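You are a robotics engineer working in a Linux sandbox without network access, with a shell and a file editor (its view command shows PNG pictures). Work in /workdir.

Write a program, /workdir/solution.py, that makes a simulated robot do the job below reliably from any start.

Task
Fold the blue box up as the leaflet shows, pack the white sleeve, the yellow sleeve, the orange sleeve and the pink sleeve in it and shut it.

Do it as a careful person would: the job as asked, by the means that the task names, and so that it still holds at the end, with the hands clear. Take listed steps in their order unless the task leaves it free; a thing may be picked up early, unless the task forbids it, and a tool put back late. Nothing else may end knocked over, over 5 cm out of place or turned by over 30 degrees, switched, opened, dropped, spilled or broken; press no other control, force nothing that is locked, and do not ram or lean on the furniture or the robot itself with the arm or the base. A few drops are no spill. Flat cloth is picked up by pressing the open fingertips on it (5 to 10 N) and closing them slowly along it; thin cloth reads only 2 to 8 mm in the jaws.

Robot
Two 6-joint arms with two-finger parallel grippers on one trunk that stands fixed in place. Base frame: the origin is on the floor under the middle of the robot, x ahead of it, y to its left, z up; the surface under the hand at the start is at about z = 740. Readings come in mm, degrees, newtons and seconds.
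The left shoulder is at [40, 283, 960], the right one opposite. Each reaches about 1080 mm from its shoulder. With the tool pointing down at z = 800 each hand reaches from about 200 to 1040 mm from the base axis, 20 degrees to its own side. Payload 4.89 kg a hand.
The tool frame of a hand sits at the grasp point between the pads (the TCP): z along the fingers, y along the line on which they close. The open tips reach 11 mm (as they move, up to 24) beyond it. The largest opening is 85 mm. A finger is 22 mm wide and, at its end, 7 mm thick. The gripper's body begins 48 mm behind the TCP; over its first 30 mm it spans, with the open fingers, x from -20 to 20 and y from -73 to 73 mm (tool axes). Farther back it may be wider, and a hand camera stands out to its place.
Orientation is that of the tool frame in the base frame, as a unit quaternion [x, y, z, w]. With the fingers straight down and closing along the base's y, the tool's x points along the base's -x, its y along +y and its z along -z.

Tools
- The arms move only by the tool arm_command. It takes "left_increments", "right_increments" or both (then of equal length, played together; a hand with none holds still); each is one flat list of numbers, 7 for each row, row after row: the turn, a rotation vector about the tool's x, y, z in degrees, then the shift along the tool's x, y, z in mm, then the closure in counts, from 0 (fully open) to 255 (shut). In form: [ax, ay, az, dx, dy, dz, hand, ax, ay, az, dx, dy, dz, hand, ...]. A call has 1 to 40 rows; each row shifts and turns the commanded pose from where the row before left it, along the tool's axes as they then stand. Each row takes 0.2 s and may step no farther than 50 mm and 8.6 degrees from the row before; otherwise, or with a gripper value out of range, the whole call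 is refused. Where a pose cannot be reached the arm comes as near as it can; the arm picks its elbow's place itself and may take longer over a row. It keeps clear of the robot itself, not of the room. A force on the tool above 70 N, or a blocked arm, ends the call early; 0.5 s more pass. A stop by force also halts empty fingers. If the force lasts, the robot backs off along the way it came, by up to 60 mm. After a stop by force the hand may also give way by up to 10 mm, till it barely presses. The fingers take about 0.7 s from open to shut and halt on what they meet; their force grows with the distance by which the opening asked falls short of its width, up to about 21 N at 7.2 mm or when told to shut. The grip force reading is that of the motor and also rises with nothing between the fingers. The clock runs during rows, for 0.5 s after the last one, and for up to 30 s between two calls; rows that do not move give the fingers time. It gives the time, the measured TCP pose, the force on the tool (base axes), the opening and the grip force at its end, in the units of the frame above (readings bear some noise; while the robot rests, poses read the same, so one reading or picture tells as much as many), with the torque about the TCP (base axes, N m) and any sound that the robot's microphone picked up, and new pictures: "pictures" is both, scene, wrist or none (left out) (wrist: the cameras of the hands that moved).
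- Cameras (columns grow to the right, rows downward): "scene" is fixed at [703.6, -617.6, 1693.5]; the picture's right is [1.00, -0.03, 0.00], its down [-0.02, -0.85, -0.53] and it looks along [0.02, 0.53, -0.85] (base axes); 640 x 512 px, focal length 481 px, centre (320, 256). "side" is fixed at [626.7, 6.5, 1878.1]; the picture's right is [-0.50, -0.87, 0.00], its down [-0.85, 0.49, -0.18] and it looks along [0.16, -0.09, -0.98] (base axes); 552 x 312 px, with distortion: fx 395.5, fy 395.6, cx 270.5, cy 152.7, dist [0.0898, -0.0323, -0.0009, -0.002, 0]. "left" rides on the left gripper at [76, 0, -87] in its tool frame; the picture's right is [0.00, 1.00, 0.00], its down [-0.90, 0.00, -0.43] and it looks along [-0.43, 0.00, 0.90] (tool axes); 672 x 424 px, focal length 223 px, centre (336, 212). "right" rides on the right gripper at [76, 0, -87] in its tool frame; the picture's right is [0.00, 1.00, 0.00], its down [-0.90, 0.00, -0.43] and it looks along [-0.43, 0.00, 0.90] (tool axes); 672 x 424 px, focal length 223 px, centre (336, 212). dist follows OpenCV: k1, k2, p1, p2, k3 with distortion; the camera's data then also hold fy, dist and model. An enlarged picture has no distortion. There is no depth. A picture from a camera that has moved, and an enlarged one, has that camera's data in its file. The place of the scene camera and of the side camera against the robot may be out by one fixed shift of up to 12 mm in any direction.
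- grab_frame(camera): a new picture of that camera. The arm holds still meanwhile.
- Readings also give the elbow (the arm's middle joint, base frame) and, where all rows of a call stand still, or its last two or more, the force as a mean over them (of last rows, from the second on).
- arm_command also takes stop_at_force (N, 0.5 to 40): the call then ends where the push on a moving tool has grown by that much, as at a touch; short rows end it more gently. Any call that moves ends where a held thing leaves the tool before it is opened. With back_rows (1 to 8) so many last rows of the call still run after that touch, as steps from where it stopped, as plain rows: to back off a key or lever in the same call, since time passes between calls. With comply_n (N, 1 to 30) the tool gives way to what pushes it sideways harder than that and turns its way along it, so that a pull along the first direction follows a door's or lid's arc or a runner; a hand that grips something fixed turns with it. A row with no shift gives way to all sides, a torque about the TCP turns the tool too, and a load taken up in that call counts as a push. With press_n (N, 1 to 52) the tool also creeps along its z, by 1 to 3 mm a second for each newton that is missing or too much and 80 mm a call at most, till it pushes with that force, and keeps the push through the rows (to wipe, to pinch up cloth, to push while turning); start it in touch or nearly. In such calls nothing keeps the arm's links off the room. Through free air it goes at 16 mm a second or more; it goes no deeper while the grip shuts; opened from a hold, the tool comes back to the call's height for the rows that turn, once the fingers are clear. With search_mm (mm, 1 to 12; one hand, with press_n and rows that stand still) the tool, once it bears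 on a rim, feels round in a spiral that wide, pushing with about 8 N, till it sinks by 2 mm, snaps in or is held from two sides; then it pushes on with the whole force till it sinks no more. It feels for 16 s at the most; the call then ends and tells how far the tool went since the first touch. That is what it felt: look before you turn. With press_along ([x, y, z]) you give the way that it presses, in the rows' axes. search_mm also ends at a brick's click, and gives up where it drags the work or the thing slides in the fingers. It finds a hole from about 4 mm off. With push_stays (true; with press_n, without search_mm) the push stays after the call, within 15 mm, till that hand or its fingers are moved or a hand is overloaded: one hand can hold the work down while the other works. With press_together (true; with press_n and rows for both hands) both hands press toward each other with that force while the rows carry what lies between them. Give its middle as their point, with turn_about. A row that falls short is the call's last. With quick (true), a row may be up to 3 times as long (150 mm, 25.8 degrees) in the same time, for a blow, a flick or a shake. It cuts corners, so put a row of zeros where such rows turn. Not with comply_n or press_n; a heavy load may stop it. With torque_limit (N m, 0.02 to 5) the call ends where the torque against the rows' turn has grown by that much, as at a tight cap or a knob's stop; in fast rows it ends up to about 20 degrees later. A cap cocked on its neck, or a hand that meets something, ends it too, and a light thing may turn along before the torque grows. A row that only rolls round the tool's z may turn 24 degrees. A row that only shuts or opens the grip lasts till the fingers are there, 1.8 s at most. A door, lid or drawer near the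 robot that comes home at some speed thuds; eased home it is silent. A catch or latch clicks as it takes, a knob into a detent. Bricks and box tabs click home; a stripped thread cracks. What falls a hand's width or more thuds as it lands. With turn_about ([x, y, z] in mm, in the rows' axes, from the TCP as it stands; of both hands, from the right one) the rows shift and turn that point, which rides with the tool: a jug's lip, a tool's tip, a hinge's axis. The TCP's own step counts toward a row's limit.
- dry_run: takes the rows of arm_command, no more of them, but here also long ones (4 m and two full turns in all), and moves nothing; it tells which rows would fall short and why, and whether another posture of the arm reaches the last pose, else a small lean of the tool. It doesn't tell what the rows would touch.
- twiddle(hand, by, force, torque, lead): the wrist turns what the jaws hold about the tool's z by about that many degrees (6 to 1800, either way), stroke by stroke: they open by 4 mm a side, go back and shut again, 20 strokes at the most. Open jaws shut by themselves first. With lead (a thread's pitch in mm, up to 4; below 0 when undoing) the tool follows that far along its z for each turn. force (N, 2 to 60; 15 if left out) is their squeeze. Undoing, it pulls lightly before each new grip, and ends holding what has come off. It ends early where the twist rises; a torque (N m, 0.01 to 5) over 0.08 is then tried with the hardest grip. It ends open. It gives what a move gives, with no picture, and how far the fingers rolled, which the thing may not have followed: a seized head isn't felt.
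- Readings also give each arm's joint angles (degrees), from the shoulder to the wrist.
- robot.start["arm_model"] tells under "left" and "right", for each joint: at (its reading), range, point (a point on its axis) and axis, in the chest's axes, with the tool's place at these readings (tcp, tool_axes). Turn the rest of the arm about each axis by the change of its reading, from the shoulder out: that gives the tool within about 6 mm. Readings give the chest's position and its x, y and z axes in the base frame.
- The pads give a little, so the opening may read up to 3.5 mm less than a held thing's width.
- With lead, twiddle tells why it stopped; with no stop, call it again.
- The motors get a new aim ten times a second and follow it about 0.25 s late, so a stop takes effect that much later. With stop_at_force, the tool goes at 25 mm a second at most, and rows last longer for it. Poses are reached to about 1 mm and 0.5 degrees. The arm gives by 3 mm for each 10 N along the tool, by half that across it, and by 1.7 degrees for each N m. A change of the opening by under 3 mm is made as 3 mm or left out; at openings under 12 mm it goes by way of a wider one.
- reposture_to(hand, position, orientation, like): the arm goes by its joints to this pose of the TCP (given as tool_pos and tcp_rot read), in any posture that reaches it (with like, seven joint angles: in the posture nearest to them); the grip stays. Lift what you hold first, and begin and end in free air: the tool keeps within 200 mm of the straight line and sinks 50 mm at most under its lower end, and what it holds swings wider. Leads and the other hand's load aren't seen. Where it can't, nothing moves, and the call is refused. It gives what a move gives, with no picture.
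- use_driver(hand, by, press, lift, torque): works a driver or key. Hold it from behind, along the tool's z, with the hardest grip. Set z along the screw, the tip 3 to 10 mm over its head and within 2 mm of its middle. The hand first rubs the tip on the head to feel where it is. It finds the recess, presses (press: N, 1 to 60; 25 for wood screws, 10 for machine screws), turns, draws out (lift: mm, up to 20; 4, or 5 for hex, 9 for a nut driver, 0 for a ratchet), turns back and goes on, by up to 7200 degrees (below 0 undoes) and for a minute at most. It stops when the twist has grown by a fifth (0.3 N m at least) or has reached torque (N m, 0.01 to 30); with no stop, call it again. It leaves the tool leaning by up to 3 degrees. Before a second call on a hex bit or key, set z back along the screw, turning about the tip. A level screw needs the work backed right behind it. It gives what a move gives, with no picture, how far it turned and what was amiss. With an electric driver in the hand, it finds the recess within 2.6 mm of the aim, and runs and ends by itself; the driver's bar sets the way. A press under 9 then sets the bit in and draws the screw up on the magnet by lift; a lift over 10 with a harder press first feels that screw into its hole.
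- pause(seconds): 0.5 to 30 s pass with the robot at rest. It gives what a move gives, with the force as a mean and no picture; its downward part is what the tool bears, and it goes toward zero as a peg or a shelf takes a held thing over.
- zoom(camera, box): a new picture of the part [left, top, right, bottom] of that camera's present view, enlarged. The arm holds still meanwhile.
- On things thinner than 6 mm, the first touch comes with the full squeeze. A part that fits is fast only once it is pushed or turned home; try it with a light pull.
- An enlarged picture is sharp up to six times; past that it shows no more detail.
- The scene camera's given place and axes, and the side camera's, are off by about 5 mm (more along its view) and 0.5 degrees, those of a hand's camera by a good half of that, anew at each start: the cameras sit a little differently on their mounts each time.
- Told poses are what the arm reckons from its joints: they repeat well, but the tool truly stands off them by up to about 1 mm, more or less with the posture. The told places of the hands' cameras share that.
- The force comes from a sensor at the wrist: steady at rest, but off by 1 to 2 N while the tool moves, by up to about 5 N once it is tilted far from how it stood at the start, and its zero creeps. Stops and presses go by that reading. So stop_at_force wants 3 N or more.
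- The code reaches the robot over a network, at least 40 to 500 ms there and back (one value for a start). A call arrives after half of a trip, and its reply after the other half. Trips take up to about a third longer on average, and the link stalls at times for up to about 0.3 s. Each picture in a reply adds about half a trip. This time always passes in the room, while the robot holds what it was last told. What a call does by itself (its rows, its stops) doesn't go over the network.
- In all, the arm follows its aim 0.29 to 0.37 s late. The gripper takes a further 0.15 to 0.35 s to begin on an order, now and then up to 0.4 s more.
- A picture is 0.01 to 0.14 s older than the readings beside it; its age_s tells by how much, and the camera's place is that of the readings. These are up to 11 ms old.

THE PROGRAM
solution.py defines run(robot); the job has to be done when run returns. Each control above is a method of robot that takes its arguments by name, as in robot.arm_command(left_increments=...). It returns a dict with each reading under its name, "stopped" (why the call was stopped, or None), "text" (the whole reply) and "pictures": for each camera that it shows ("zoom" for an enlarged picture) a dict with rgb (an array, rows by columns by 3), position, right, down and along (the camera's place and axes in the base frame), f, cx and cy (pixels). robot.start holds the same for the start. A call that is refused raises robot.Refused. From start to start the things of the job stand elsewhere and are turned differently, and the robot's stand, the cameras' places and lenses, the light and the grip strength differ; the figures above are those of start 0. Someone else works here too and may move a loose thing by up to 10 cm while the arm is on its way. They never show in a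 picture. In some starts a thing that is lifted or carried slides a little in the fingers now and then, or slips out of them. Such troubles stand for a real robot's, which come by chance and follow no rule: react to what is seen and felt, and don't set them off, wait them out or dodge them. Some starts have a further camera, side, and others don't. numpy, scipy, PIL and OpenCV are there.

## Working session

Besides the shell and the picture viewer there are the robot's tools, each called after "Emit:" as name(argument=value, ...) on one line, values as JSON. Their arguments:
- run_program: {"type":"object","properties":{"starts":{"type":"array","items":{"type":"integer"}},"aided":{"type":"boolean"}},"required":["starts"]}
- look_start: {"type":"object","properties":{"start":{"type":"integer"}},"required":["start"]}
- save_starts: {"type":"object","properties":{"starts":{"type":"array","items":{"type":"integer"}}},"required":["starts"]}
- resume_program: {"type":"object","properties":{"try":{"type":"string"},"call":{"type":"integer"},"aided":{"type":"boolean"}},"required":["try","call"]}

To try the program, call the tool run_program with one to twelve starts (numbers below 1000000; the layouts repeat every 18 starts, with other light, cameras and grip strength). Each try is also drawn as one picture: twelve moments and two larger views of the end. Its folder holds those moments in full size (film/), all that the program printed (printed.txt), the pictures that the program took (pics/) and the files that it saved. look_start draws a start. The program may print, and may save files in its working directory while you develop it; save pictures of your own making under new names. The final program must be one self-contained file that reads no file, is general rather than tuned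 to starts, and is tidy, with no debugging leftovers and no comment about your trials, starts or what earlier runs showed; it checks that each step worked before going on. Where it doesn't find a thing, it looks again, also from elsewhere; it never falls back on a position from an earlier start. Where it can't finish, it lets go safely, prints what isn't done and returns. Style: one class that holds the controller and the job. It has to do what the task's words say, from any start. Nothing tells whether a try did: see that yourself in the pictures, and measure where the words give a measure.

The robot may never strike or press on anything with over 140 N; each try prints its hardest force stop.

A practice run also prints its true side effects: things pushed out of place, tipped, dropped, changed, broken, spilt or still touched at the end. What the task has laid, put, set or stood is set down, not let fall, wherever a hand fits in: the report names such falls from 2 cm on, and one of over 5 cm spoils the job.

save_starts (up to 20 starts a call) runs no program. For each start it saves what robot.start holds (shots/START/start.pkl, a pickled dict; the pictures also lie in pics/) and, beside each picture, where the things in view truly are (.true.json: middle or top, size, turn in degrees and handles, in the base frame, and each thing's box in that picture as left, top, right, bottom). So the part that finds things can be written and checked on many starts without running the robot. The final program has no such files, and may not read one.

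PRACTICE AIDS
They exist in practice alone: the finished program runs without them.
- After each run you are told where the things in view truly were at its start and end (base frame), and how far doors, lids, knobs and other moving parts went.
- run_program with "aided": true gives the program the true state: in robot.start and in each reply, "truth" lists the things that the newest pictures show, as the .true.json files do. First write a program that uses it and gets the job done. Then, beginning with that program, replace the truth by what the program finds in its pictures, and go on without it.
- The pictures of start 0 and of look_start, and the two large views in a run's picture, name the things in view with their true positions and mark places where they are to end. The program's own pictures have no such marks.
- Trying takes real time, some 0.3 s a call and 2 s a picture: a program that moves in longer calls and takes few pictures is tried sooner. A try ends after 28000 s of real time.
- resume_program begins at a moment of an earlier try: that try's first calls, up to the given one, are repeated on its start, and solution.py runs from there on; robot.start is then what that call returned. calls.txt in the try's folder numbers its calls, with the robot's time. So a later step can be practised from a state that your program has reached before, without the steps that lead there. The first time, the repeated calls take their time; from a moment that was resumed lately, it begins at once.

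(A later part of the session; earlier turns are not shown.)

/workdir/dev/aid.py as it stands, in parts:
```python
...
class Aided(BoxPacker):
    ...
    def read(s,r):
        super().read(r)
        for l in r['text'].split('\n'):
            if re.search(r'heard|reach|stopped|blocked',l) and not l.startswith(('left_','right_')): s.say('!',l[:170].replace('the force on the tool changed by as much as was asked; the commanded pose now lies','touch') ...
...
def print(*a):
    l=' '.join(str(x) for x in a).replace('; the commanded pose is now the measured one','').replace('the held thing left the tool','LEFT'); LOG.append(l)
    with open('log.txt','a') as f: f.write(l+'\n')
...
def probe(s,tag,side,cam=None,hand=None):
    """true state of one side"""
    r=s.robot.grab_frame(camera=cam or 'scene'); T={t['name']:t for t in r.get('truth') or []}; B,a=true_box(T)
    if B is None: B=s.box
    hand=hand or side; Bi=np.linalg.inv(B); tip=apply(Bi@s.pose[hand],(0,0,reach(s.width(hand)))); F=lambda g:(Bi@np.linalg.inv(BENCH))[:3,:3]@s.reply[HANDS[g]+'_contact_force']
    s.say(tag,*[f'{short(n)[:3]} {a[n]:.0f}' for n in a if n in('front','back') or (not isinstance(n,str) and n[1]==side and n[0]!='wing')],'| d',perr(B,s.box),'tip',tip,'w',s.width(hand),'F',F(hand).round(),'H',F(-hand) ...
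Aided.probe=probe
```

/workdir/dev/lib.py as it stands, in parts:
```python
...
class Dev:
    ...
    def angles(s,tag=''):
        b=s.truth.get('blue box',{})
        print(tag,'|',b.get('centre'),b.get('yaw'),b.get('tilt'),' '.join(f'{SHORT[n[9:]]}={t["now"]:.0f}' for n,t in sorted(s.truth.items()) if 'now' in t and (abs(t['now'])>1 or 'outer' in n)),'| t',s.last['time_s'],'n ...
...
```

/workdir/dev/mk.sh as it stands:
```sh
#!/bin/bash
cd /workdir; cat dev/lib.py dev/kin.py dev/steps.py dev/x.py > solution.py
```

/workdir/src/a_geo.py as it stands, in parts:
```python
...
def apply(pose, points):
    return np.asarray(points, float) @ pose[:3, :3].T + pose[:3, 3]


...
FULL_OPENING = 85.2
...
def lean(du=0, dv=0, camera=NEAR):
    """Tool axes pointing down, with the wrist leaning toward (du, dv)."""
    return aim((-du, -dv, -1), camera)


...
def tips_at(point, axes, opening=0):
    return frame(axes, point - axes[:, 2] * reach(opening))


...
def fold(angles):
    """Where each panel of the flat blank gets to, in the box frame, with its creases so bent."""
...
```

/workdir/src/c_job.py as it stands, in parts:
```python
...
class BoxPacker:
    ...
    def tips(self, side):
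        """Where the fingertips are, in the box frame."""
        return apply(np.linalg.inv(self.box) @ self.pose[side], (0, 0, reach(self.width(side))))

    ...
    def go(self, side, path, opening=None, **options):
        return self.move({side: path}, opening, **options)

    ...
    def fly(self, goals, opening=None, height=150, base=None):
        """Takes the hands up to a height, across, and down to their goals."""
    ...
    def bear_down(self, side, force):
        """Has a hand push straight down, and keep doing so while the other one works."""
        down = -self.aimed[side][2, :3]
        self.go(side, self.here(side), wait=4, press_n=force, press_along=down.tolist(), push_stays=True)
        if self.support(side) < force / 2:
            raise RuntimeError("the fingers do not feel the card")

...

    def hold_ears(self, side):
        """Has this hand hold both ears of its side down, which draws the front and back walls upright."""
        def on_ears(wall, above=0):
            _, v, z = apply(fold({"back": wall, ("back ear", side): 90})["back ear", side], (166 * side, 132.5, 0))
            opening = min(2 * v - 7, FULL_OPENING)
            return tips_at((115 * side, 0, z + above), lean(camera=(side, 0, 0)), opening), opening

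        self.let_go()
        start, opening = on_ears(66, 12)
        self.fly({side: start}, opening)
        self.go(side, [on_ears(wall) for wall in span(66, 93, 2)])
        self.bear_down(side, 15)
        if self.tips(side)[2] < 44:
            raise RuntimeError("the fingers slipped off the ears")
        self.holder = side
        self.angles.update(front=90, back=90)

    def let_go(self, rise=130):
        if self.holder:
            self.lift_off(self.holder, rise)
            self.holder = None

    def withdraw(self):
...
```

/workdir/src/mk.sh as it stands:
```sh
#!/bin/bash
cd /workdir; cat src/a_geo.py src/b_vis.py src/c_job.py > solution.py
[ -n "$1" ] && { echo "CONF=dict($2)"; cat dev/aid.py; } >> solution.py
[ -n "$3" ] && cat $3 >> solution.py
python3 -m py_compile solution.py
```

```bash
cd /workdir && for r in 044_start14 044_start3 044_start0 044_start103 045_start14 046_start14; do echo == $r; tail -n 22 runs/$r/log.txt 2>/dev/null || tail -n 22 runs/$r/printed.txt; done | cut -c1-200; cat dev/x1.py; cat dev/film.py; ls runs/046_start14 | head -30
```

```text
== 044_start14
  [162] resync [1.6 0.2] [-0.9 -0.3  0. ]
  [162] box [ 17. 476.   2.] err [-0.9 -0.6  0.1] back ?75 
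5 raise the front wall 161.5
  [194] box [ 16. 478.   3.] err [-0.4 -0.1 -0.1] front 79+1 
6 fold the right ears in 194.2
  [197] box [ 16. 478.   3.] err [-0.8 -0.2 -0.1] 
  [225] resync [1.3 0.1] [-0.9 -0.7 -0.3]
  [225] box [ 16. 478.   3.] err [-0.8 -0.4 -0.1] feR 85+2 beR 84+2 
7 fold the left ears in 224.6
  [226] ! stopped in row 3 (left hand): the held thing left the tool; the commanded pose is now the measured one
  [247] box [ 16. 478.   3.] err [-0.9 -0.2 -0.1] 
  [274] box [ 16. 479.   3.] err [-0.6 -0.2  0.1] feL 86+0 beL 86+0 
8 raise the left wall 274.0
  [277] box [ 16. 479.   3.] err [-0.6 -0.3  0.1] 
  [302] resync [1.8 0.3] [0.6 0.4 0.5]
  [302] box [ 16. 479.   3.] err [-1.5 -0.4  0.1] outL ?37 topL ?50 
9 roll the left wall in 302.1
  [304] ! stopped in row 3 (right hand): the held thing left the tool; the commanded pose is now the measured one
  [344] box [ 17. 480.   4.] err [-0.6  0.1  0.1] outL ?35 
Could not roll the left wall in: the inner wall does not close on the outer one.
Could not roll the left wall in: the fingers do not feel the card.
Could not roll the left wall in: the fingers do not feel the card.
== 044_start3
  [293] box [ -0. 527.   2.] err [ 0.9  0.9 -0.1] feR 84+2 beR 84+2 
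7 fold the left ears in 293.3
  [314] box [ -0. 527.   2.] err [-0.3  0.6  0.2] 
  [340] box [ -0. 527.   2.] err [-0.   0.2  0.5] feL 86+1 beL 86+0 
8 raise the left wall 340.4
  [344] box [ -0. 527.   2.] err [-0.   0.3  0.5] 
  [368] box [ -0. 527.   2.] err [-0.5  1.   0.7] outL ?37 topL ?50 
9 roll the left wall in 367.7
  [369] ! stopped in row 3 (right hand): the held thing left the tool; the commanded pose is now the measured one
  [387] resync [1.4 0.2] [0.3 0.  0.6]
  [387] box [ -0. 530.   3.] err [ 1.  -0.5  0.2] outL ?34 
  [403] ! stopped in row 23 (left hand): the held thing left the tool; the commanded pose is now the measured one
  [406] ! stopped in row 3 (left hand): the held thing left the tool; the commanded pose is now the measured one
  [421] ! heard: click, click
10 raise the right wall 423.8
  [440] box [ -1. 537.   4.] err [ 1.7 -1.   0.4] 
Could not raise the right wall: the side wall is not in the fingers.
  [476] resync [1.2 0.2] [ 0.8  0.1 -0.6]
  [476] box [ -1. 538.   4.] err [ 1.7 -0.8  0.4] 
Could not raise the right wall: the side wall is not in the fingers.
  [512] box [ -1. 539.   4.] err [ 1.6 -0.8  0.2] 
Could not raise the right wall: the side wall is not in the fingers.
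== 044_start0
  [244] resync [1.3 0.2] [0.5 0.6 0.4]
  [244] box [  8. 573.   2.] err [-0.9  0.3  0.2] back ?77 
5 raise the front wall 243.8
  [280] resync [1.6 0.3] [-1.1 -0.3  0. ]
  [280] box [  8. 576.   3.] err [-0.8  0.7 -0.2] front 79+1 
6 fold the right ears in 280.5
  [285] box [  8. 576.   3.] err [-0.9  0.4 -0.2] 
  [314] box [  8. 576.   3.] err [-0.9 -0.4  0. ] feR 86+1 beR 86+0 
7 fold the left ears in 314.3
  [317] ! stopped in row 3 (left hand): the held thing left the tool; the commanded pose is now the measured one
  [340] box [  8. 576.   3.] err [-1.5  0.9  0.1] 
  [370] box [  8. 576.   3.] err [-1.3  0.1  0. ] feL 86+1 beL 88-1 
8 raise the left wall 369.8
  [374] box [  8. 576.   3.] err [-1.4  0.   0. ] 
  [402] resync [1.6 0.3] [0.9 0.3 0.5]
  [402] box [  8. 577.   3.] err [-1.8  0.1  0.5] outL ?36 topL ?51 
9 roll the left wall in 402.2
  [405] ! stopped in row 3 (right hand): the held thing left the tool; the commanded pose is now the measured one
  [443] box [  8. 578.   3.] err [-0.1  0.7  0.4] outL ?33 
Could not roll the left wall in: the fingers do not feel the card.
Could not roll the left wall in: the fingers do not feel the card.
Could not roll the left wall in: the fingers do not feel the card.
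== 044_start103
  [212] resync [1.6 0.4] [ 1.1 -0.3 -0.3]
  [212] box [  2. 572.   1.] err [ 0.1  0.  -0.1] back ?77 
5 raise the front wall 212.2
  [246] resync [1.2 0.2] [ 1.   0.  -0.7]
  [246] box [  2. 577.   3.] err [ 1.4 -0.   0.1] front 79+1 
6 fold the right ears in 246.1
  [250] box [  2. 577.   3.] err [1.3 0.1 0.1] 
  [278] box [  2. 576.   3.] err [1.1 0.2 0.1] feR 85+2 beR 85+1 
7 fold the left ears in 277.7
  [299] box [  2. 577.   3.] err [-0.9  0.5  0.4] 
  [327] box [  2. 577.   3.] err [-0.3  0.1  0.4] feL 86+1 beL 87-1 
8 raise the left wall 327.3
  [331] box [  2. 577.   3.] err [-0.4  0.2  0.4] 
  [357] resync [1.6 0.4] [ 0.4 -0.1  0.5]
  [357] box [  2. 577.   3.] err [-0.4  0.8  0.7] outL ?37 topL ?49 
9 roll the left wall in 357.1
  [359] ! stopped in row 3 (right hand): the held thing left the tool; the commanded pose is now the measured one
  [390] box [  3. 579.   4.] err [ 1.6 -0.1  0.6] outL ?34 
  [400] ! stopped in row 15 (right hand): the held thing left the tool; the commanded pose is now the measured one
Could not roll the left wall in: the inner wall does not close on the outer one.
Could not roll the left wall in: the fingers do not feel the card.
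Could not roll the left wall in: the fingers do not feel the card.
== 045_start14
no state
== 046_start14
state from /workdir/runs/044_start14/state.pkl stage 9
9 roll the left wall in 302.1
  [303] ! stopped in row 3 (right hand): LEFT
  [305] lift_off:682 r bac 64 fro 73 inn 0 | d [ 1.5  0.4 -0.1] tip [ 44.4   5.5 131.2] w 50.2 F [ 0. -1. -1.] H [ 0. -1.  0.]
  [305] lift_off:682 r bac 64 fro 73 inn 0 | d [ 1.5  0.4 -0.1] tip [ 44.4   5.5 131.2] w 50.2 F [ 0. -1. -1.] H [ 0. -1.  0.]
  [311] hold_ears:708 r fro 73 bac 64 inn 0 | d [ 1.5  0.4 -0.1] tip [113.6  -0.2  84. ] w 84.8 F [ 0. -0. -1.] H [ 0. -1.  0.]
  [340] hold_ears:709 r fro 91 bac 87 | d [1.6 2.1 0.6] tip [113.3  -2.7  53.5] w 34.0 F [ 1. -1.  5.] H [ 0. -1. -0.]
  [343] bear_down:675 r fro 91 bac 88 | d [1.6 2.1 0.6] tip [113.3  -3.   52.3] w 35.3 F [ 2. -3. 12.] H [-0. -1. -0.]
  [345] look:793 l fro 91 bac 91 | d [1.6 2.1 0.6] tip [-165.   -10.1  217.9] w 0.0 F [ 0. -1.  0.] H [ 2. -1. 12.]
  [346] box [ 16. 481.   4.] err [-0.   0.2  0.2] outL ?35 
  [352] roll_side:1087 l top 49 inn 0 out 36 feL 89 | d [-0.2 -0.1 -0.3] tip [-213.6   -1.2   33.7] w 68.6 F [-1. -3.  1.] H [ 2. -1. 15.]
  [356] roll_side:1088 l top 55 inn 2 out 45 beL 86 fro 80 feL 86 bac 76 | d [68.   1.2  0.8] tip [-174.1    1.1   57.6] w 68.0 F [-1. -3.  1.] H [ 1. -0.  0.]
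  [359] roll_side:1090 l inn 2 top 54 out 45 fro 80 beL 86 feL 86 bac 76 | d [68.2  1.2  0.7] tip [-169.5    1.3   63.7] w 51.5 F [-1. -3.  1.] H [ 1. -0.  0.]
  [365] roll_side:1093 l inn 8 top 88 out -0 fro 80 bac 74 beL 86 feL 86 | d [104.5   4.8   2.5] tip [-206.5    4.8   19.6] w 21.4 F [ 1. -5. 20.] H [ 1. -0.  0.]
  [366] seat_tabs:1110 l inn 2 top 57 fro 80 bac 74 out 7 feL 86 beL 86 | d [126.2   7.5   3. ] tip [-237.8    4.8   23.8] w 20.8 F [ 1. -0. -0.] H [ 1. -0.  0.]
  [369] seat_tabs:1111 l inn 1 top 49 fro 80 bac 74 out 11 feL 86 beL 86 | d [126.2   7.5   3. ] tip [-237.8    4.7   23.6] w 4.0 F [ 1. -1.  0.] H [ 1. -0.  0.]
t s.attempt(*S[s.stage]): break                                          ~~~~~~~~~^^^^^^^^^^^^^  File "solution.py", line 1485, in attempt    if CONF.get('once'): a[0](*a[1:]); return True            
def run(robot):
    s=Aided(robot); r=robot.grab_frame(camera='scene'); s.box,_=true_box({t['name']:t for t in r['truth']})
    goal=planar(0,s.edge+OVERHANG,0); F=lambda g:np.linalg.inv(BENCH)[:3,:3]@s.reply[HANDS[g]+'_contact_force']
    print(perr(s.box,WORLD),*[x for g in HANDS for x in (s.tips(g),F(g),s.width(g))])
    held={g:s.here(g) for g in HANDS}
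    for share in np.linspace(0,1,7):
        s.both(lambda g:between(s.box,goal,share)@held[g],base=WORLD)
        print(*[x for g in HANDS for x in (s.tips(g),F(g),s.width(g))],s.reply['left_joint angles'])
    _print('\n'.join(LOG))
import sys,glob
from PIL import Image
f=sorted(glob.glob(f'/workdir/runs/{sys.argv[1]}*/film/*.png')); K=eval(sys.argv[2]); box=eval(sys.argv[3]) if len(sys.argv)>3 else (230,100,530,400)
n=min(3,len(K)); W=Image.new('RGB',(450*n,450*((len(K)+2)//3)))
for i,k in enumerate(K): W.paste(Image.open(f[k]).crop(box).resize((450,450),Image.LANCZOS),((i%3)*450,(i//3)*450))
W.save('/workdir/dev/v.png')
calls.txt
film
film.png
log.txt
pics
printed.txt
rec_09_016_locate.pkl
solution.py
state.pkl
```

View /workdir/start0/pics/000_scene.png

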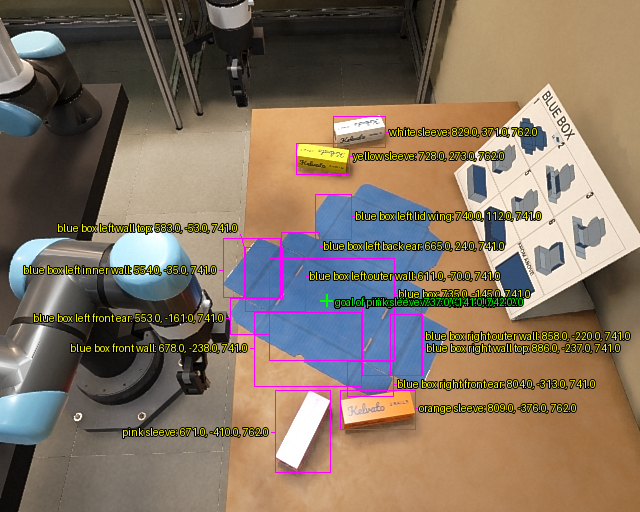

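```bash
cd /workdir && python3 - <<'E'
import re
p='src/c_job.py'; s=open(p).read()
a=s.index('    def hold_ears(self, side):'); b=s.index('    def let_go(self')
s=s[:a]+'''    def hold_ears(self, side):
        """Has this hand hold both ears of its side down, which draws the front and back walls upright.

        It swings them into the box meanwhile, so that its push also keeps the box from tipping.
        """
        def on_ears(wall, ear, above=0):
            u, v, z = apply(fold({"back": wall, ("back ear", side): ear})["back ear", side], (166 * side, 132.5, 0))
            opening = min(2 * v - 7, FULL_OPENING)
            return tips_at((u, 0, z + above), lean(camera=(side, 0, 0)), opening), opening

        self.let_go()
        start, opening = on_ears(66, 90, 12)
        self.fly({side: start}, opening)
        self.go(side, [on_ears(*angles) for angles in ((66, 90), (73, 90), (80, 92), (83, 105), (86, 118), (89, 128),
                                                       (93, 130))], step=8)
        self.bear_down(side, 15)
        if self.tips(side)[2] < 44:
            raise RuntimeError("the fingers slipped off the ears")
        self.holder = side
        self.angles.update(front=90, back=90)

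'''+s[b:]
open(p,'w').write(s)
E
sed -i "s/if n in('front','back') or (not isinstance(n,str) and n\[1\]==side and n\[0\]!='wing')/if n in('front','back') or (not isinstance(n,str) and (n[1]==side or 'ear' in n[0]) and n[0]!='wing')/" dev/aid.py
src/mk.sh aid "last=9,once=1,trace=-1,pics='right'"
```

```text
(no output)
```

Emit:
resume_program(try="044_start14", call=129, aided=true)

```text
start 14: the program ran to its end; ended at 346 s after 42 calls; force stops 0; side effects: none; picture: runs/048_start14/film.png
truly, at the start (base frame, mm): blue box middle [587.0, -99.0, 741.0], turned -63.0 degrees; white sleeve middle [670.0, 238.0, 762.0], turned 2.0 degrees; blue box inside top [590.0, -97.0, 742.0], turned -63.0 degrees; yellow sleeve middle [552.0, 376.0, 762.0], turned -15.0 degrees; orange sleeve middle [554.0, -431.0, 762.0], turned -6.0 degrees; pink sleeve middle [580.0, -545.0, 762.0], turned -14.0 degrees; blue box left back ear middle [617.0, 81.0, 741.0], turned to 0.0 degrees (shut 90.0, open 0.0); blue box left lid wing middle [726.0, 116.0, 741.0], turned to 0.0 degrees (shut 90.0, open 0.0); blue box left inner wall middle [491.0, 89.0, 741.0], turned to 0.0 degrees (shut 90.0, open 0.0); blue box left wall top middle [506.0, 60.0, 741.0], turned to 0.0 degrees (shut 90.0, open 0.0); blue box left outer wall middle [521.0, 30.0, 741.0], turned to 0.0 degrees (shut 90.0, open 0.0); blue box back wall middle [684.0, -49.0, 741.0], turned to -0.0 degrees (shut 90.0, open 0.0); blue box lid middle [781.0, -1.0, 741.0], turned to -0.0 degrees (shut 90.0, open 0.0); blue box right inner wall middle [682.0, -287.0, 741.0], turned to 0.0 degrees (shut 90.0, open 0.0); blue box tuck flap middle [875.0, 47.0, 741.0], turned to -0.0 degrees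 (shut 90.0, open 0.0); blue box right front ear middle [557.0, -279.0, 741.0], turned to -0.0 degrees (shut 90.0, open 0.0)
truly, at the end (base frame, mm): blue box middle [499.0, -146.0, 741.0], turned -82.0 degrees; white sleeve middle [742.0, 283.0, 762.0], turned 0.0 degrees; blue box inside top [503.0, -146.0, 742.0], turned -82.0 degrees; yellow sleeve middle [552.0, 376.0, 762.0], turned -15.0 degrees; orange sleeve middle [554.0, -431.0, 762.0], turned -6.0 degrees; pink sleeve middle [580.0, -545.0, 762.0], turned -14.0 degrees; blue box left inner wall middle [473.0, 41.0, 787.0], turned to 1.2 degrees (shut 90.0, open 0.0); blue box left front ear middle [435.0, -41.0, 776.0], turned to 85.6 degrees (shut 90.0, open 0.0); blue box left wall top middle [475.0, 27.0, 757.0], turned to 49.7 degrees (shut 90.0, open 0.0); blue box left back ear middle [535.0, -27.0, 779.0], turned to 85.7 degrees (shut 90.0, open 0.0); blue box left outer wall middle [479.0, -4.0, 748.0], turned to 13.1 degrees (shut 90.0, open 0.0); blue box front wall middle [416.0, -158.0, 771.0], turned to 79.5 degrees (shut 90.0, open 0.0); blue box back wall middle [586.0, -134.0, 771.0], turned to 74.0 degrees (shut 90.0, open 0.0); blue box lid middle [606.0, -131.0, 877.0], turned to 6.6 degrees (shut 90.0, open 0.0); blue box left lid wing middle [589.0, -4.0, 881.0], turned to 0.1 degrees (shut 90.0, open 0.0); blue box right front ear middle [467.0, -266.0, 776.0], turned to 84.6 degrees (shut 90.0, open 0.0)
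truly, parts that move: blue box left back ear turns from 90 (shut) to 0 (open) degrees: 0 at the start, 0 to 86.4 on the way, 85.7 at the end; blue box left lid wing turns from 90 (shut) to 0 (open) degrees: 0 at the start, 0 to 0.1 on the way, 0.1 at the end; blue box left inner wall turns from 90 (shut) to 0 (open) degrees: 0 at the start, 0 to 8.6 on the way, 1.2 at the end; blue box left wall top turns from 90 (shut) to 0 (open) degrees: 0 at the start, 0 to 87.1 on the way, 49.7 at the end; blue box left outer wall turns from 90 (shut) to 0 (open) degrees: 0 at the start, -0.2 to 44.9 on the way, 13.1 at the end; blue box back wall turns from 90 (shut) to 0 (open) degrees: -0 at the start, -0 to 91.3 on the way, 74 at the end; blue box lid turns from 90 (shut) to 0 (open) degrees: -0 at the start, -0 to 8.4 on the way, 6.6 at the end; blue box right inner wall turns from 90 (shut) to 0 (open) degrees: 0 at the start, 0 to 0 on the way, -0 at the end
             ~~~~^^^^^^^^  File "solution.py", line 1102, in roll_side_wall    self.seat_tabs(side)    ~~~~~~~~~~~~~~^^^^^^  File "solution.py", line 1117, in seat_tabs    raise RuntimeError("the inner wall does not close on the outer one")RuntimeError: the inner wall does not close on the outer one
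```

```bash
cd /workdir && cut -c1-220 runs/048_start14/log.txt | head -14; ls runs/048_start14/pics; cat > dev/pics.py <<'E'
import sys,glob
from PIL import Image
f=sorted(glob.glob(f'/workdir/runs/{sys.argv[1]}*/pics/*{sys.argv[2]}.png')); K=eval(sys.argv[3]); box=eval(sys.argv[4]) if len(sys.argv)>4 else None
I=[Image.open(f[k]) for k in K]; I=[i.crop(box) if box else i for i in I]; w=int(sys.argv[5]) if len(sys.argv)>5 else 450; h=w*I[0].height//I[0].width
n=min(1350//w,len(K)); W=Image.new('RGB',(w*n,h*((len(K)+n-1)//n)))
for i,m in enumerate(I): W.paste(m.resize((w,h),Image.LANCZOS),((i%n)*w,(i//n)*h))
W.save('/workdir/dev/v.png'); print([f[k].split('/')[-1] for k in K])
E
python3 dev/pics.py 048 right "[2,3,4,5,6,7]"
```

```text
state from /workdir/runs/046_start14/state.pkl stage 9
9 roll the left wall in 302.1
  [303] ! stopped in row 3 (right hand): LEFT
  [305] lift_off:682 r beR 84 feR 85 bac 64 fro 73 inn 0 | d [ 1.5  0.4 -0.1] tip [ 44.4   5.5 131.2] w 50.2 F [ 0. -1. -1.] H [ 0. -1.  0.]
  [305] lift_off:682 r beR 84 feR 85 bac 64 fro 73 inn 0 | d [ 1.5  0.4 -0.1] tip [ 44.4   5.5 131.2] w 50.2 F [ 0. -1. -1.] H [ 0. -1.  0.]
  [311] hold_ears:711 r feR 85 beR 84 fro 73 bac 64 inn 0 | d [ 1.5  0.4 -0.1] tip [109.8  -0.2  84.1] w 84.8 F [ 0.  0. -1.] H [ 0. -1.  0.]
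  [316] hold_ears:712 r feR 127 beR 121 fro 91 bac 88 | d [1.8 1.4 0.5] tip [73.2 -1.8 54.4] w 60.1 F [ 0. -1.  5.] H [ 0. -1.  0.]
  [318] bear_down:675 r feR 127 beR 121 fro 91 bac 91 | d [1.8 1.4 0.5] tip [73.2 -1.3 50.1] w 63.4 F [ 1. -0.  9.] H [ 0. -1.  0.]
  [321] look:797 l feR 122 beR 120 fro 91 bac 91 | d [1.8 1.4 0.5] tip [-165.1   -9.5  218.1] w 0.0 F [ 0. -1.  1.] H [ 1. -0. 11.]
  [322] box [ 17. 480.   4.] err [-0.5 -0.2  0.1] outL ?35 feR 119-32 beR 117-30 
  [327] roll_side:1091 l feR 114 beR 117 top 49 inn 0 out 36 fro 91 bac 91 feL 89 | d [ 2.   0.  -0.1] tip [-216.1   -0.5   32.9] w 68.3 F [-1. -3.  2.] H [-1. -0.  5.]
  [331] ! stopped in row 11 (right hand): LEFT
  [332] roll_side:1092 l inn 1 top 53 out 44 fro 80 bac 75 beL 86 feL 86 feR 85 beR 84 | d [72.   3.4  1.6] tip [-178.3    1.1   58.3] w 68.3 F [-1. -3.  2.] H [ 1.  0. -1.]
  [332] roll_side:1092 l inn 1 top 53 out 44 fro 80 bac 75 beL 86 feL 86 feR 85 beR 84 | d [72.   3.4  1.6] tip [-178.3    1.1   58.3] w 68.3 F [-1. -3.  2.] H [ 1.  0. -1.]
167_scene.json
167_scene.png
168_right.json
168_right.png
169_scene.json
169_scene.png
170_right.json
170_right.png
173_scene.json
173_scene.png
174_right.json
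174_right.png
176_scene.json
176_scene.png
177_right.json
177_right.png
179_scene.json
179_scene.png
180_right.json
180_right.png
182_scene.json
182_scene.png
183_right.json
183_right.png
185_left.json
185_left.png
187_scene.json
187_scene.png
188_right.json
188_right.png
191_scene.json
191_scene.png
192_right.json
192_right.png
193_scene.json
193_scene.png
194_right.json
194_right.png
196_scene.json
196_scene.png
197_right.json
197_right.png
199_scene.json
199_scene.png
200_right.json
200_right.png
202_scene.json
202_scene.png
203_right.json
203_right.png
205_scene.json
205_scene.png
206_right.json
206_right.png
['174_right.png', '177_right.png', '180_right.png', '183_right.png', '188_right.png', '192_right.png']
```

View /workdir/dev/v.png

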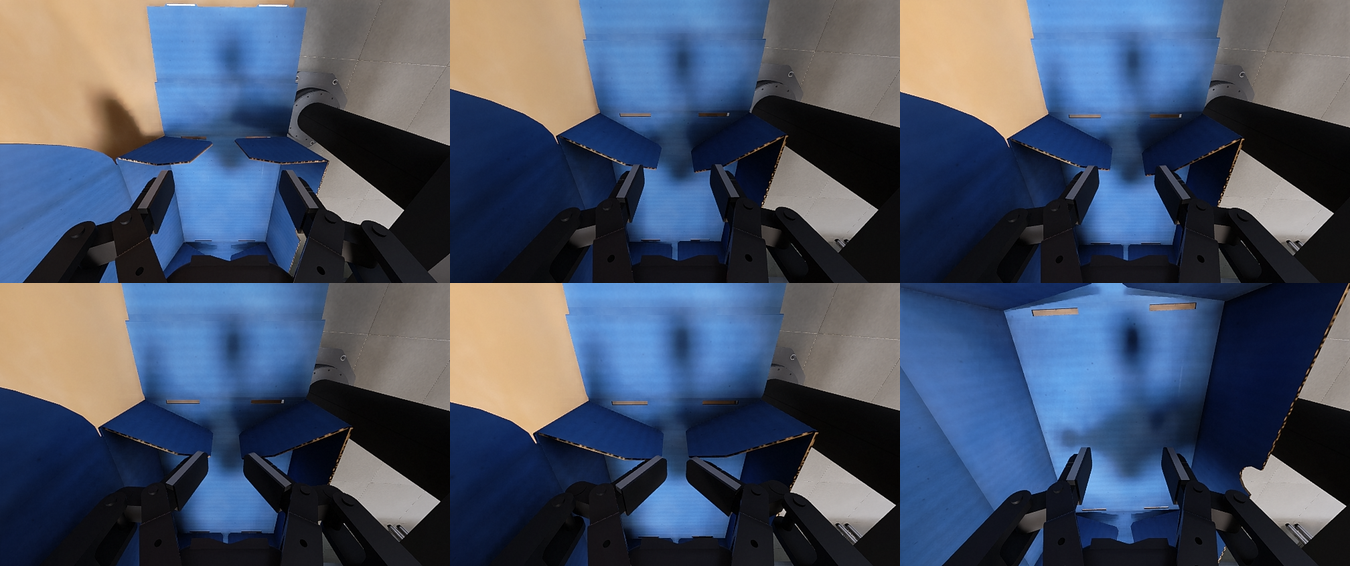

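```bash
cd /workdir && python3 - <<'E'
import re
p='src/c_job.py'; s=open(p).read()
a=s.index('        def on_ears(wall, ear, above=0):'); b=s.index('        self.bear_down(side, 15)\n        if self.tips(side)[2] < 44')
s=s[:a]+'''        def on_ears(u, z):
            return tips_at((u * side, 0, z), lean(camera=(side, 0, 0)), FULL_OPENING)

        self.let_go()
        self.fly({side: on_ears(113, 86)}, FULL_OPENING)
        self.go(side, [on_ears(112, 64), on_ears(98, 62), on_ears(85, 60), on_ears(84, 55)], step=6)
'''+s[b:]
s=s.replace("if self.tips(side)[2] < 44:","if self.tips(side)[2] < 48:")
open(p,'w').write(s)
E
src/mk.sh aid "last=9,once=1,trace=-1,pics='right'"
```

```text
(no output)
```

Emit:
resume_program(try="044_start14", call=129, aided=true)

```text
start 14: the program ran to its end; ended at 345 s after 42 calls; force stops 0; side effects: dozen box right front ear is still touched; dozen box right back ear is still touched; dozen box left side is still touched; dozen box left inner is still touched; picture: runs/049_start14/film.png
truly, at the start (base frame, mm): blue box middle [587.0, -99.0, 741.0], turned -63.0 degrees; white sleeve middle [670.0, 238.0, 762.0], turned 2.0 degrees; blue box inside top [590.0, -97.0, 742.0], turned -63.0 degrees; yellow sleeve middle [552.0, 376.0, 762.0], turned -15.0 degrees; orange sleeve middle [554.0, -431.0, 762.0], turned -6.0 degrees; pink sleeve middle [580.0, -545.0, 762.0], turned -14.0 degrees; blue box left back ear middle [617.0, 81.0, 741.0], turned to 0.0 degrees (shut 90.0, open 0.0); blue box left lid wing middle [726.0, 116.0, 741.0], turned to 0.0 degrees (shut 90.0, open 0.0); blue box left inner wall middle [491.0, 89.0, 741.0], turned to 0.0 degrees (shut 90.0, open 0.0); blue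 box left wall top middle [506.0, 60.0, 741.0], turned to 0.0 degrees (shut 90.0, open 0.0); blue box left outer wall middle [521.0, 30.0, 741.0], turned to 0.0 degrees (shut 90.0, open 0.0); blue box back wall middle [684.0, -49.0, 741.0], turned to -0.0 degrees (shut 90.0, open 0.0); blue box lid middle [781.0, -1.0, 741.0], turned to -0.0 degrees (shut 90.0, open 0.0); blue box right inner wall middle [682.0, -287.0, 741.0], turned to 0.0 degrees (shut 90.0, open 0.0); blue box tuck flap middle [875.0, 47.0, 741.0], turned to -0.0 degrees (shut 90.0, open 0.0); blue box right front ear middle [557.0, -279.0, 741.0], turned to -0.0 degrees (shut 90.0, open 0.0)
truly, at the end (base frame, mm): blue box middle [487.0, -13.0, 741.0], turned -84.0 degrees; white sleeve middle [742.0, 283.0, 762.0], turned 0.0 degrees; blue box inside top [491.0, -12.0, 742.0], turned -84.0 degrees; yellow sleeve middle [552.0, 376.0, 762.0], turned -15.0 degrees; orange sleeve middle [554.0, -431.0, 762.0], turned -6.0 degrees; pink sleeve middle [580.0, -545.0, 762.0], turned -14.0 degrees; blue box left wall top middle [476.0, 98.0, 803.0], turned to 89.1 degrees (shut 90.0, open 0.0); blue box left inner wall middle [477.0, 89.0, 773.0], turned to 78.9 degrees (shut 90.0, open 0.0); blue box left outer wall middle [476.0, 101.0, 772.0], turned to 89.3 degrees (shut 90.0, open 0.0); blue box left front ear middle [434.0, 94.0, 770.0], turned to 89.7 degrees (shut 90.0, open 0.0); blue box right front ear middle [451.0, -112.0, 770.0], turned to 116.7 degrees (shut 90.0, open 0.0); blue box left back ear middle [518.0, 102.0, 770.0], turned to 89.7 degrees (shut 90.0, open 0.0); blue box right back ear middle [541.0, -107.0, 770.0], turned to 108.8 degrees (shut 90.0, open 0.0); blue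 box right outer wall middle [502.0, -156.0, 741.0], turned to 0.1 degrees (shut 90.0, open 0.0); blue box front wall middle [410.0, -20.0, 772.0], turned to 91.3 degrees (shut 90.0, open 0.0); blue box right wall top middle [505.0, -189.0, 741.0], turned to 0.6 degrees (shut 90.0, open 0.0)
truly, parts that move: blue box left back ear turns from 90 (shut) to 0 (open) degrees: 0 at the start, 0 to 89.7 on the way, 89.7 at the end; blue box left lid wing turns from 90 (shut) to 0 (open) degrees: 0 at the start, 0 to 0.1 on the way, 0.1 at the end; blue box left inner wall turns from 90 (shut) to 0 (open) degrees: 0 at the start, 0 to 78.9 on the way, 78.9 at the end; blue box left wall top turns from 90 (shut) to 0 (open) degrees: 0 at the start, 0 to 100.5 on the way, 89.1 at the end; blue box left outer wall turns from 90 (shut) to 0 (open) degrees: 0 at the start, 0 to 89.4 on the way, 89.3 at the end; blue box back wall turns from 90 (shut) to 0 (open) degrees: -0 at the start, -0 to 86.5 on the way, 86.5 at the end; blue box lid turns from 90 (shut) to 0 (open) degrees: -0 at the start, -0 to 8.4 on the way, 7.9 at the end; blue box right inner wall turns from 90 (shut) to 0 (open) degrees: 0 at the start, 0 to 0 on the way, -0 at the end
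             ~~~~^^^^^^^^  File "solution.py", line 1098, in roll_side_wall    self.seat_tabs(side)    ~~~~~~~~~~~~~~^^^^^^  File "solution.py", line 1113, in seat_tabs    raise RuntimeError("the inner wall does not close on the outer one")RuntimeError: the inner wall does not close on the outer one
```

```bash
cd /workdir && cut -c1-220 runs/049_start14/log.txt | sed -n 6,40p; python3 dev/pics.py 049 right "[3,4,6,7,8,9]"
```

```text
  [311] hold_ears:708 r feR 85 beR 84 fro 73 bac 64 inn 0 | d [ 1.5  0.4 -0.1] tip [111.8  -0.6  85.2] w 84.8 F [ 0. -0. -1.] H [ 0. -1.  0.]
  [314] hold_ears:709 r feR 124 beR 113 fro 90 bac 83 | d [2.9 5.5 2.2] tip [81.1 -8.2 57.1] w 86.8 F [ 1. -1.  5.] H [ 0. -1.  0.]
  [316] bear_down:675 r feR 124 beR 113 fro 91 bac 86 | d [2.6 6.4 1.8] tip [81.4 -9.5 54.8] w 88.1 F [ 3. -6. 14.] H [-0. -1.  0.]
  [318] look:793 l feR 124 beR 113 fro 91 bac 86 | d [2.7 6.6 2. ] tip [-166.2  -10.7  218.4] w 0.0 F [ 0. -1.  1.] H [ 3. -6. 14.]
  [320] box [ 17. 485.   5.] err [-0.7 -0.6 -0. ] outL ?35 feR 124-37 beR 113-27 
  [325] roll_side:1087 l feR 124 top 49 beR 113 inn 0 out 36 fro 91 beL 86 feL 89 | d [ 0.6  0.7 -0. ] tip [-213.9   -1.    33.8] w 68.3 F [-1. -3.  3.] H [ 3. -5. 15.]
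  [329] roll_side:1088 l top 71 inn 4 out 77 feR 123 feL 89 beL 89 beR 113 fro 91 | d [ 0.7  1.  -0. ] tip [-106.7   -1.    58.3] w 68.3 F [-1. -3.  2.] H [ 2. -4. 14.]
  [333] roll_side:1090 l top 62 inn 3 out 84 feR 123 feL 90 beL 89 beR 113 fro 91 | d [ 0.7  1.  -0. ] tip [-101.    -1.4   64.2] w 51.5 F [-2. -4.  1.] H [ 3. -5. 14.]
  [338] ! stopped in row 23 (left hand): LEFT
  [340] roll_side:1093 l inn 63 out 89 top 100 feL 90 beL 90 feR 123 beR 113 fro 91 | d [ 0.8  1.5 -0.2] tip [-104.4   -2.4   12.4] w 21.1 F [ 2. -1.  0.] H [ 3. -5. 14.]
  [340] roll_side:1093 l inn 63 out 89 top 100 feL 90 beL 90 feR 123 beR 113 fro 91 | d [ 0.8  1.5 -0.2] tip [-104.4   -2.4   12.4] w 21.1 F [ 2. -1.  0.] H [ 3. -5. 14.]
  [342] seat_tabs:1110 l top 100 out 89 inn 65 feL 90 beL 90 feR 120 beR 111 fro 91 | d [-1.1  2.7  0.3] tip [-109.2   -2.2   24.3] w 21.4 F [ 4. -0. -1.] H [ 2. -4. 15.]
  [344] seat_tabs:1111 l top 90 inn 78 out 89 feL 90 feR 117 beL 90 beR 109 fro 91 | d [-3.4  3.1  0.6] tip [-107.7   -2.1   24.4] w 14.9 F [-1. -1.  5.] H [ 2. -4. 15.]
t s.attempt(*S[s.stage]): break                                          ~~~~~~~~~^^^^^^^^^^^^^  File "solution.py", line 1485, in attempt    if CONF.get('once'): a[0](*a[1:]); return True                         ~~~~^^^
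['177_right.png', '180_right.png', '188_right.png', '191_right.png', '194_right.png', '198_right.png']
```

View /workdir/dev/v.png

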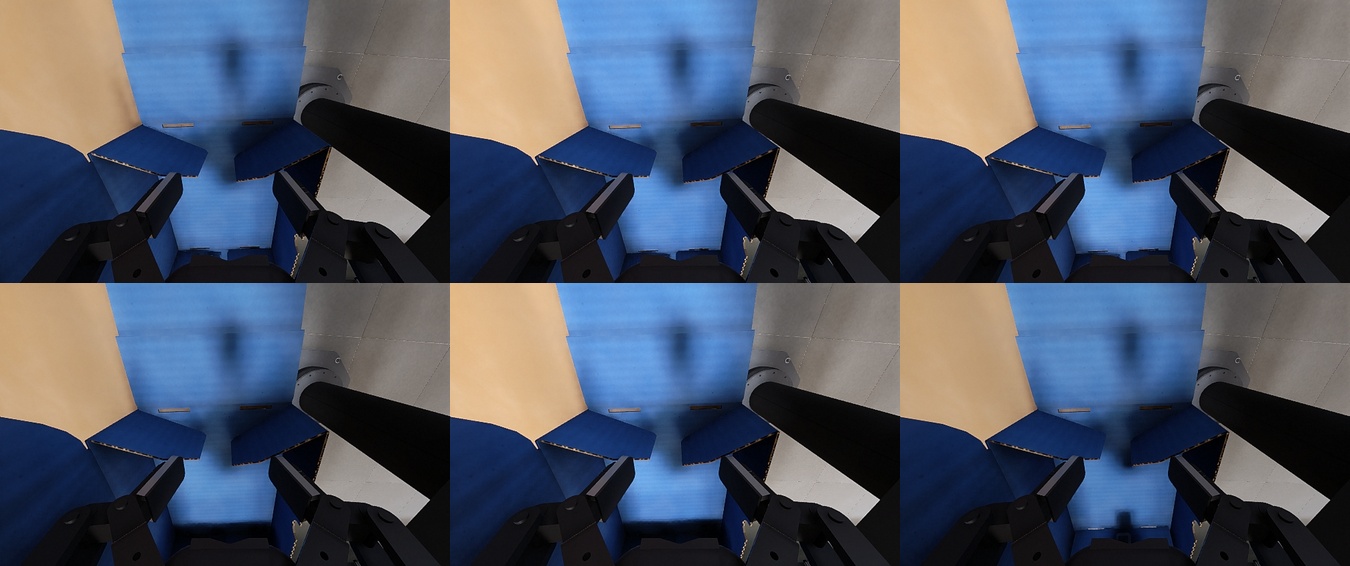

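```bash
cd /workdir && cut -c1-220 runs/043_start3/log.txt 2>/dev/null | tail -30 || true; cut -c1-220 runs/043_start3/printed.txt | tail -30; ls runs/049_start14/pics | tail -8
```

```text
  [384] grip 5.5 9.6 inn 107 out 90 top 72 feL 90 beL 90 | d [-3.   1.4 -0.3] tip [-110.5   -1.3   18.8] w 7.0 F [-4. -0. -0.] H [ 0.  0. 15.]
  [386] wipe inn 105 out 90 top 76 feL 90 beL 90 | d [-2.3  1.4 -0.3] tip [-111.6   -1.    11.4] w 6.3 F [-6. -2. 10.] H [-1.  0. 16.]
  [388] wipe out 90 inn 103 top 77 feL 90 beL 90 | d [-2.3  1.4 -0.3] tip [-111.1   -0.5    3.8] w 6.3 F [-6.  0. 11.] H [-0.  0. 15.]
  [394] grip 4.5 8.3 inn 102 out 90 top 78 feL 90 beL 90 | d [-1.6  1.4 -0.3] tip [-111.3   -2.1   19.4] w 6.3 F [-3. -1. -1.] H [ 1.  0. 15.]
  [396] wipe inn 101 out 90 top 80 feL 90 beL 90 | d [-1.3  1.4 -0.3] tip [-111.4   -1.    12.5] w 6.3 F [-4. -1. 14.] H [ 1.  0. 14.]
  [397] wipe out 90 inn 100 top 81 feL 90 beL 90 | d [-1.3  1.4 -0.3] tip [-111.3   -0.6    4.7] w 6.3 F [-4. -0. 13.] H [ 1.  0. 14.]
  [403] grip 3.5 14.0 inn 99 out 90 top 82 feL 90 beL 90 | d [-1.3  1.4 -0.3] tip [-111.1   -1.9   19.4] w 6.3 F [-2. -1. -1.] H [ 0. -0. 14.]
  [405] wipe inn 98 out 90 top 82 feL 90 beL 90 | d [-1.3  1.4 -0.3] tip [-111.    -1.4   16. ] w 6.3 F [-5. -4. 21.] H [ 0. -1. 15.]
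  [407] wipe inn 97 out 90 top 84 feL 90 beL 90 | d [-1.3  1.4 -0.3] tip [-111.    -0.3    8.4] w 6.3 F [-6. -3. 22.] H [ 1. -1. 15.]
  [413] grip 2 21.3 inn 96 out 90 top 84 feL 90 beL 90 | d [-1.   1.4 -0.3] tip [-111.2   -2.2   19.2] w 6.3 F [-3. -0. -1.] H [ 0.  0. 15.]
  [415] wipe inn 95 out 90 top 86 feL 90 beL 90 | d [-1.   1.4 -0.3] tip [-111.2   -2.    18.9] w 6.3 F [-4. -7. 29.] H [ 0.  1. 14.]
  [417] ! heard: click, click
  [417] wipe inn 93 out 90 top 88 feL 90 beL 90 | d [-1.   1.4 -0.3] tip [-111.2   -0.6   11.9] w 6.3 F [-5. -5. 32.] H [ 0.  1. 14.]
202_scene.json
202_scene.png
203_right.json
203_right.png
205_scene.json
205_scene.png
206_right.json
206_right.png
```

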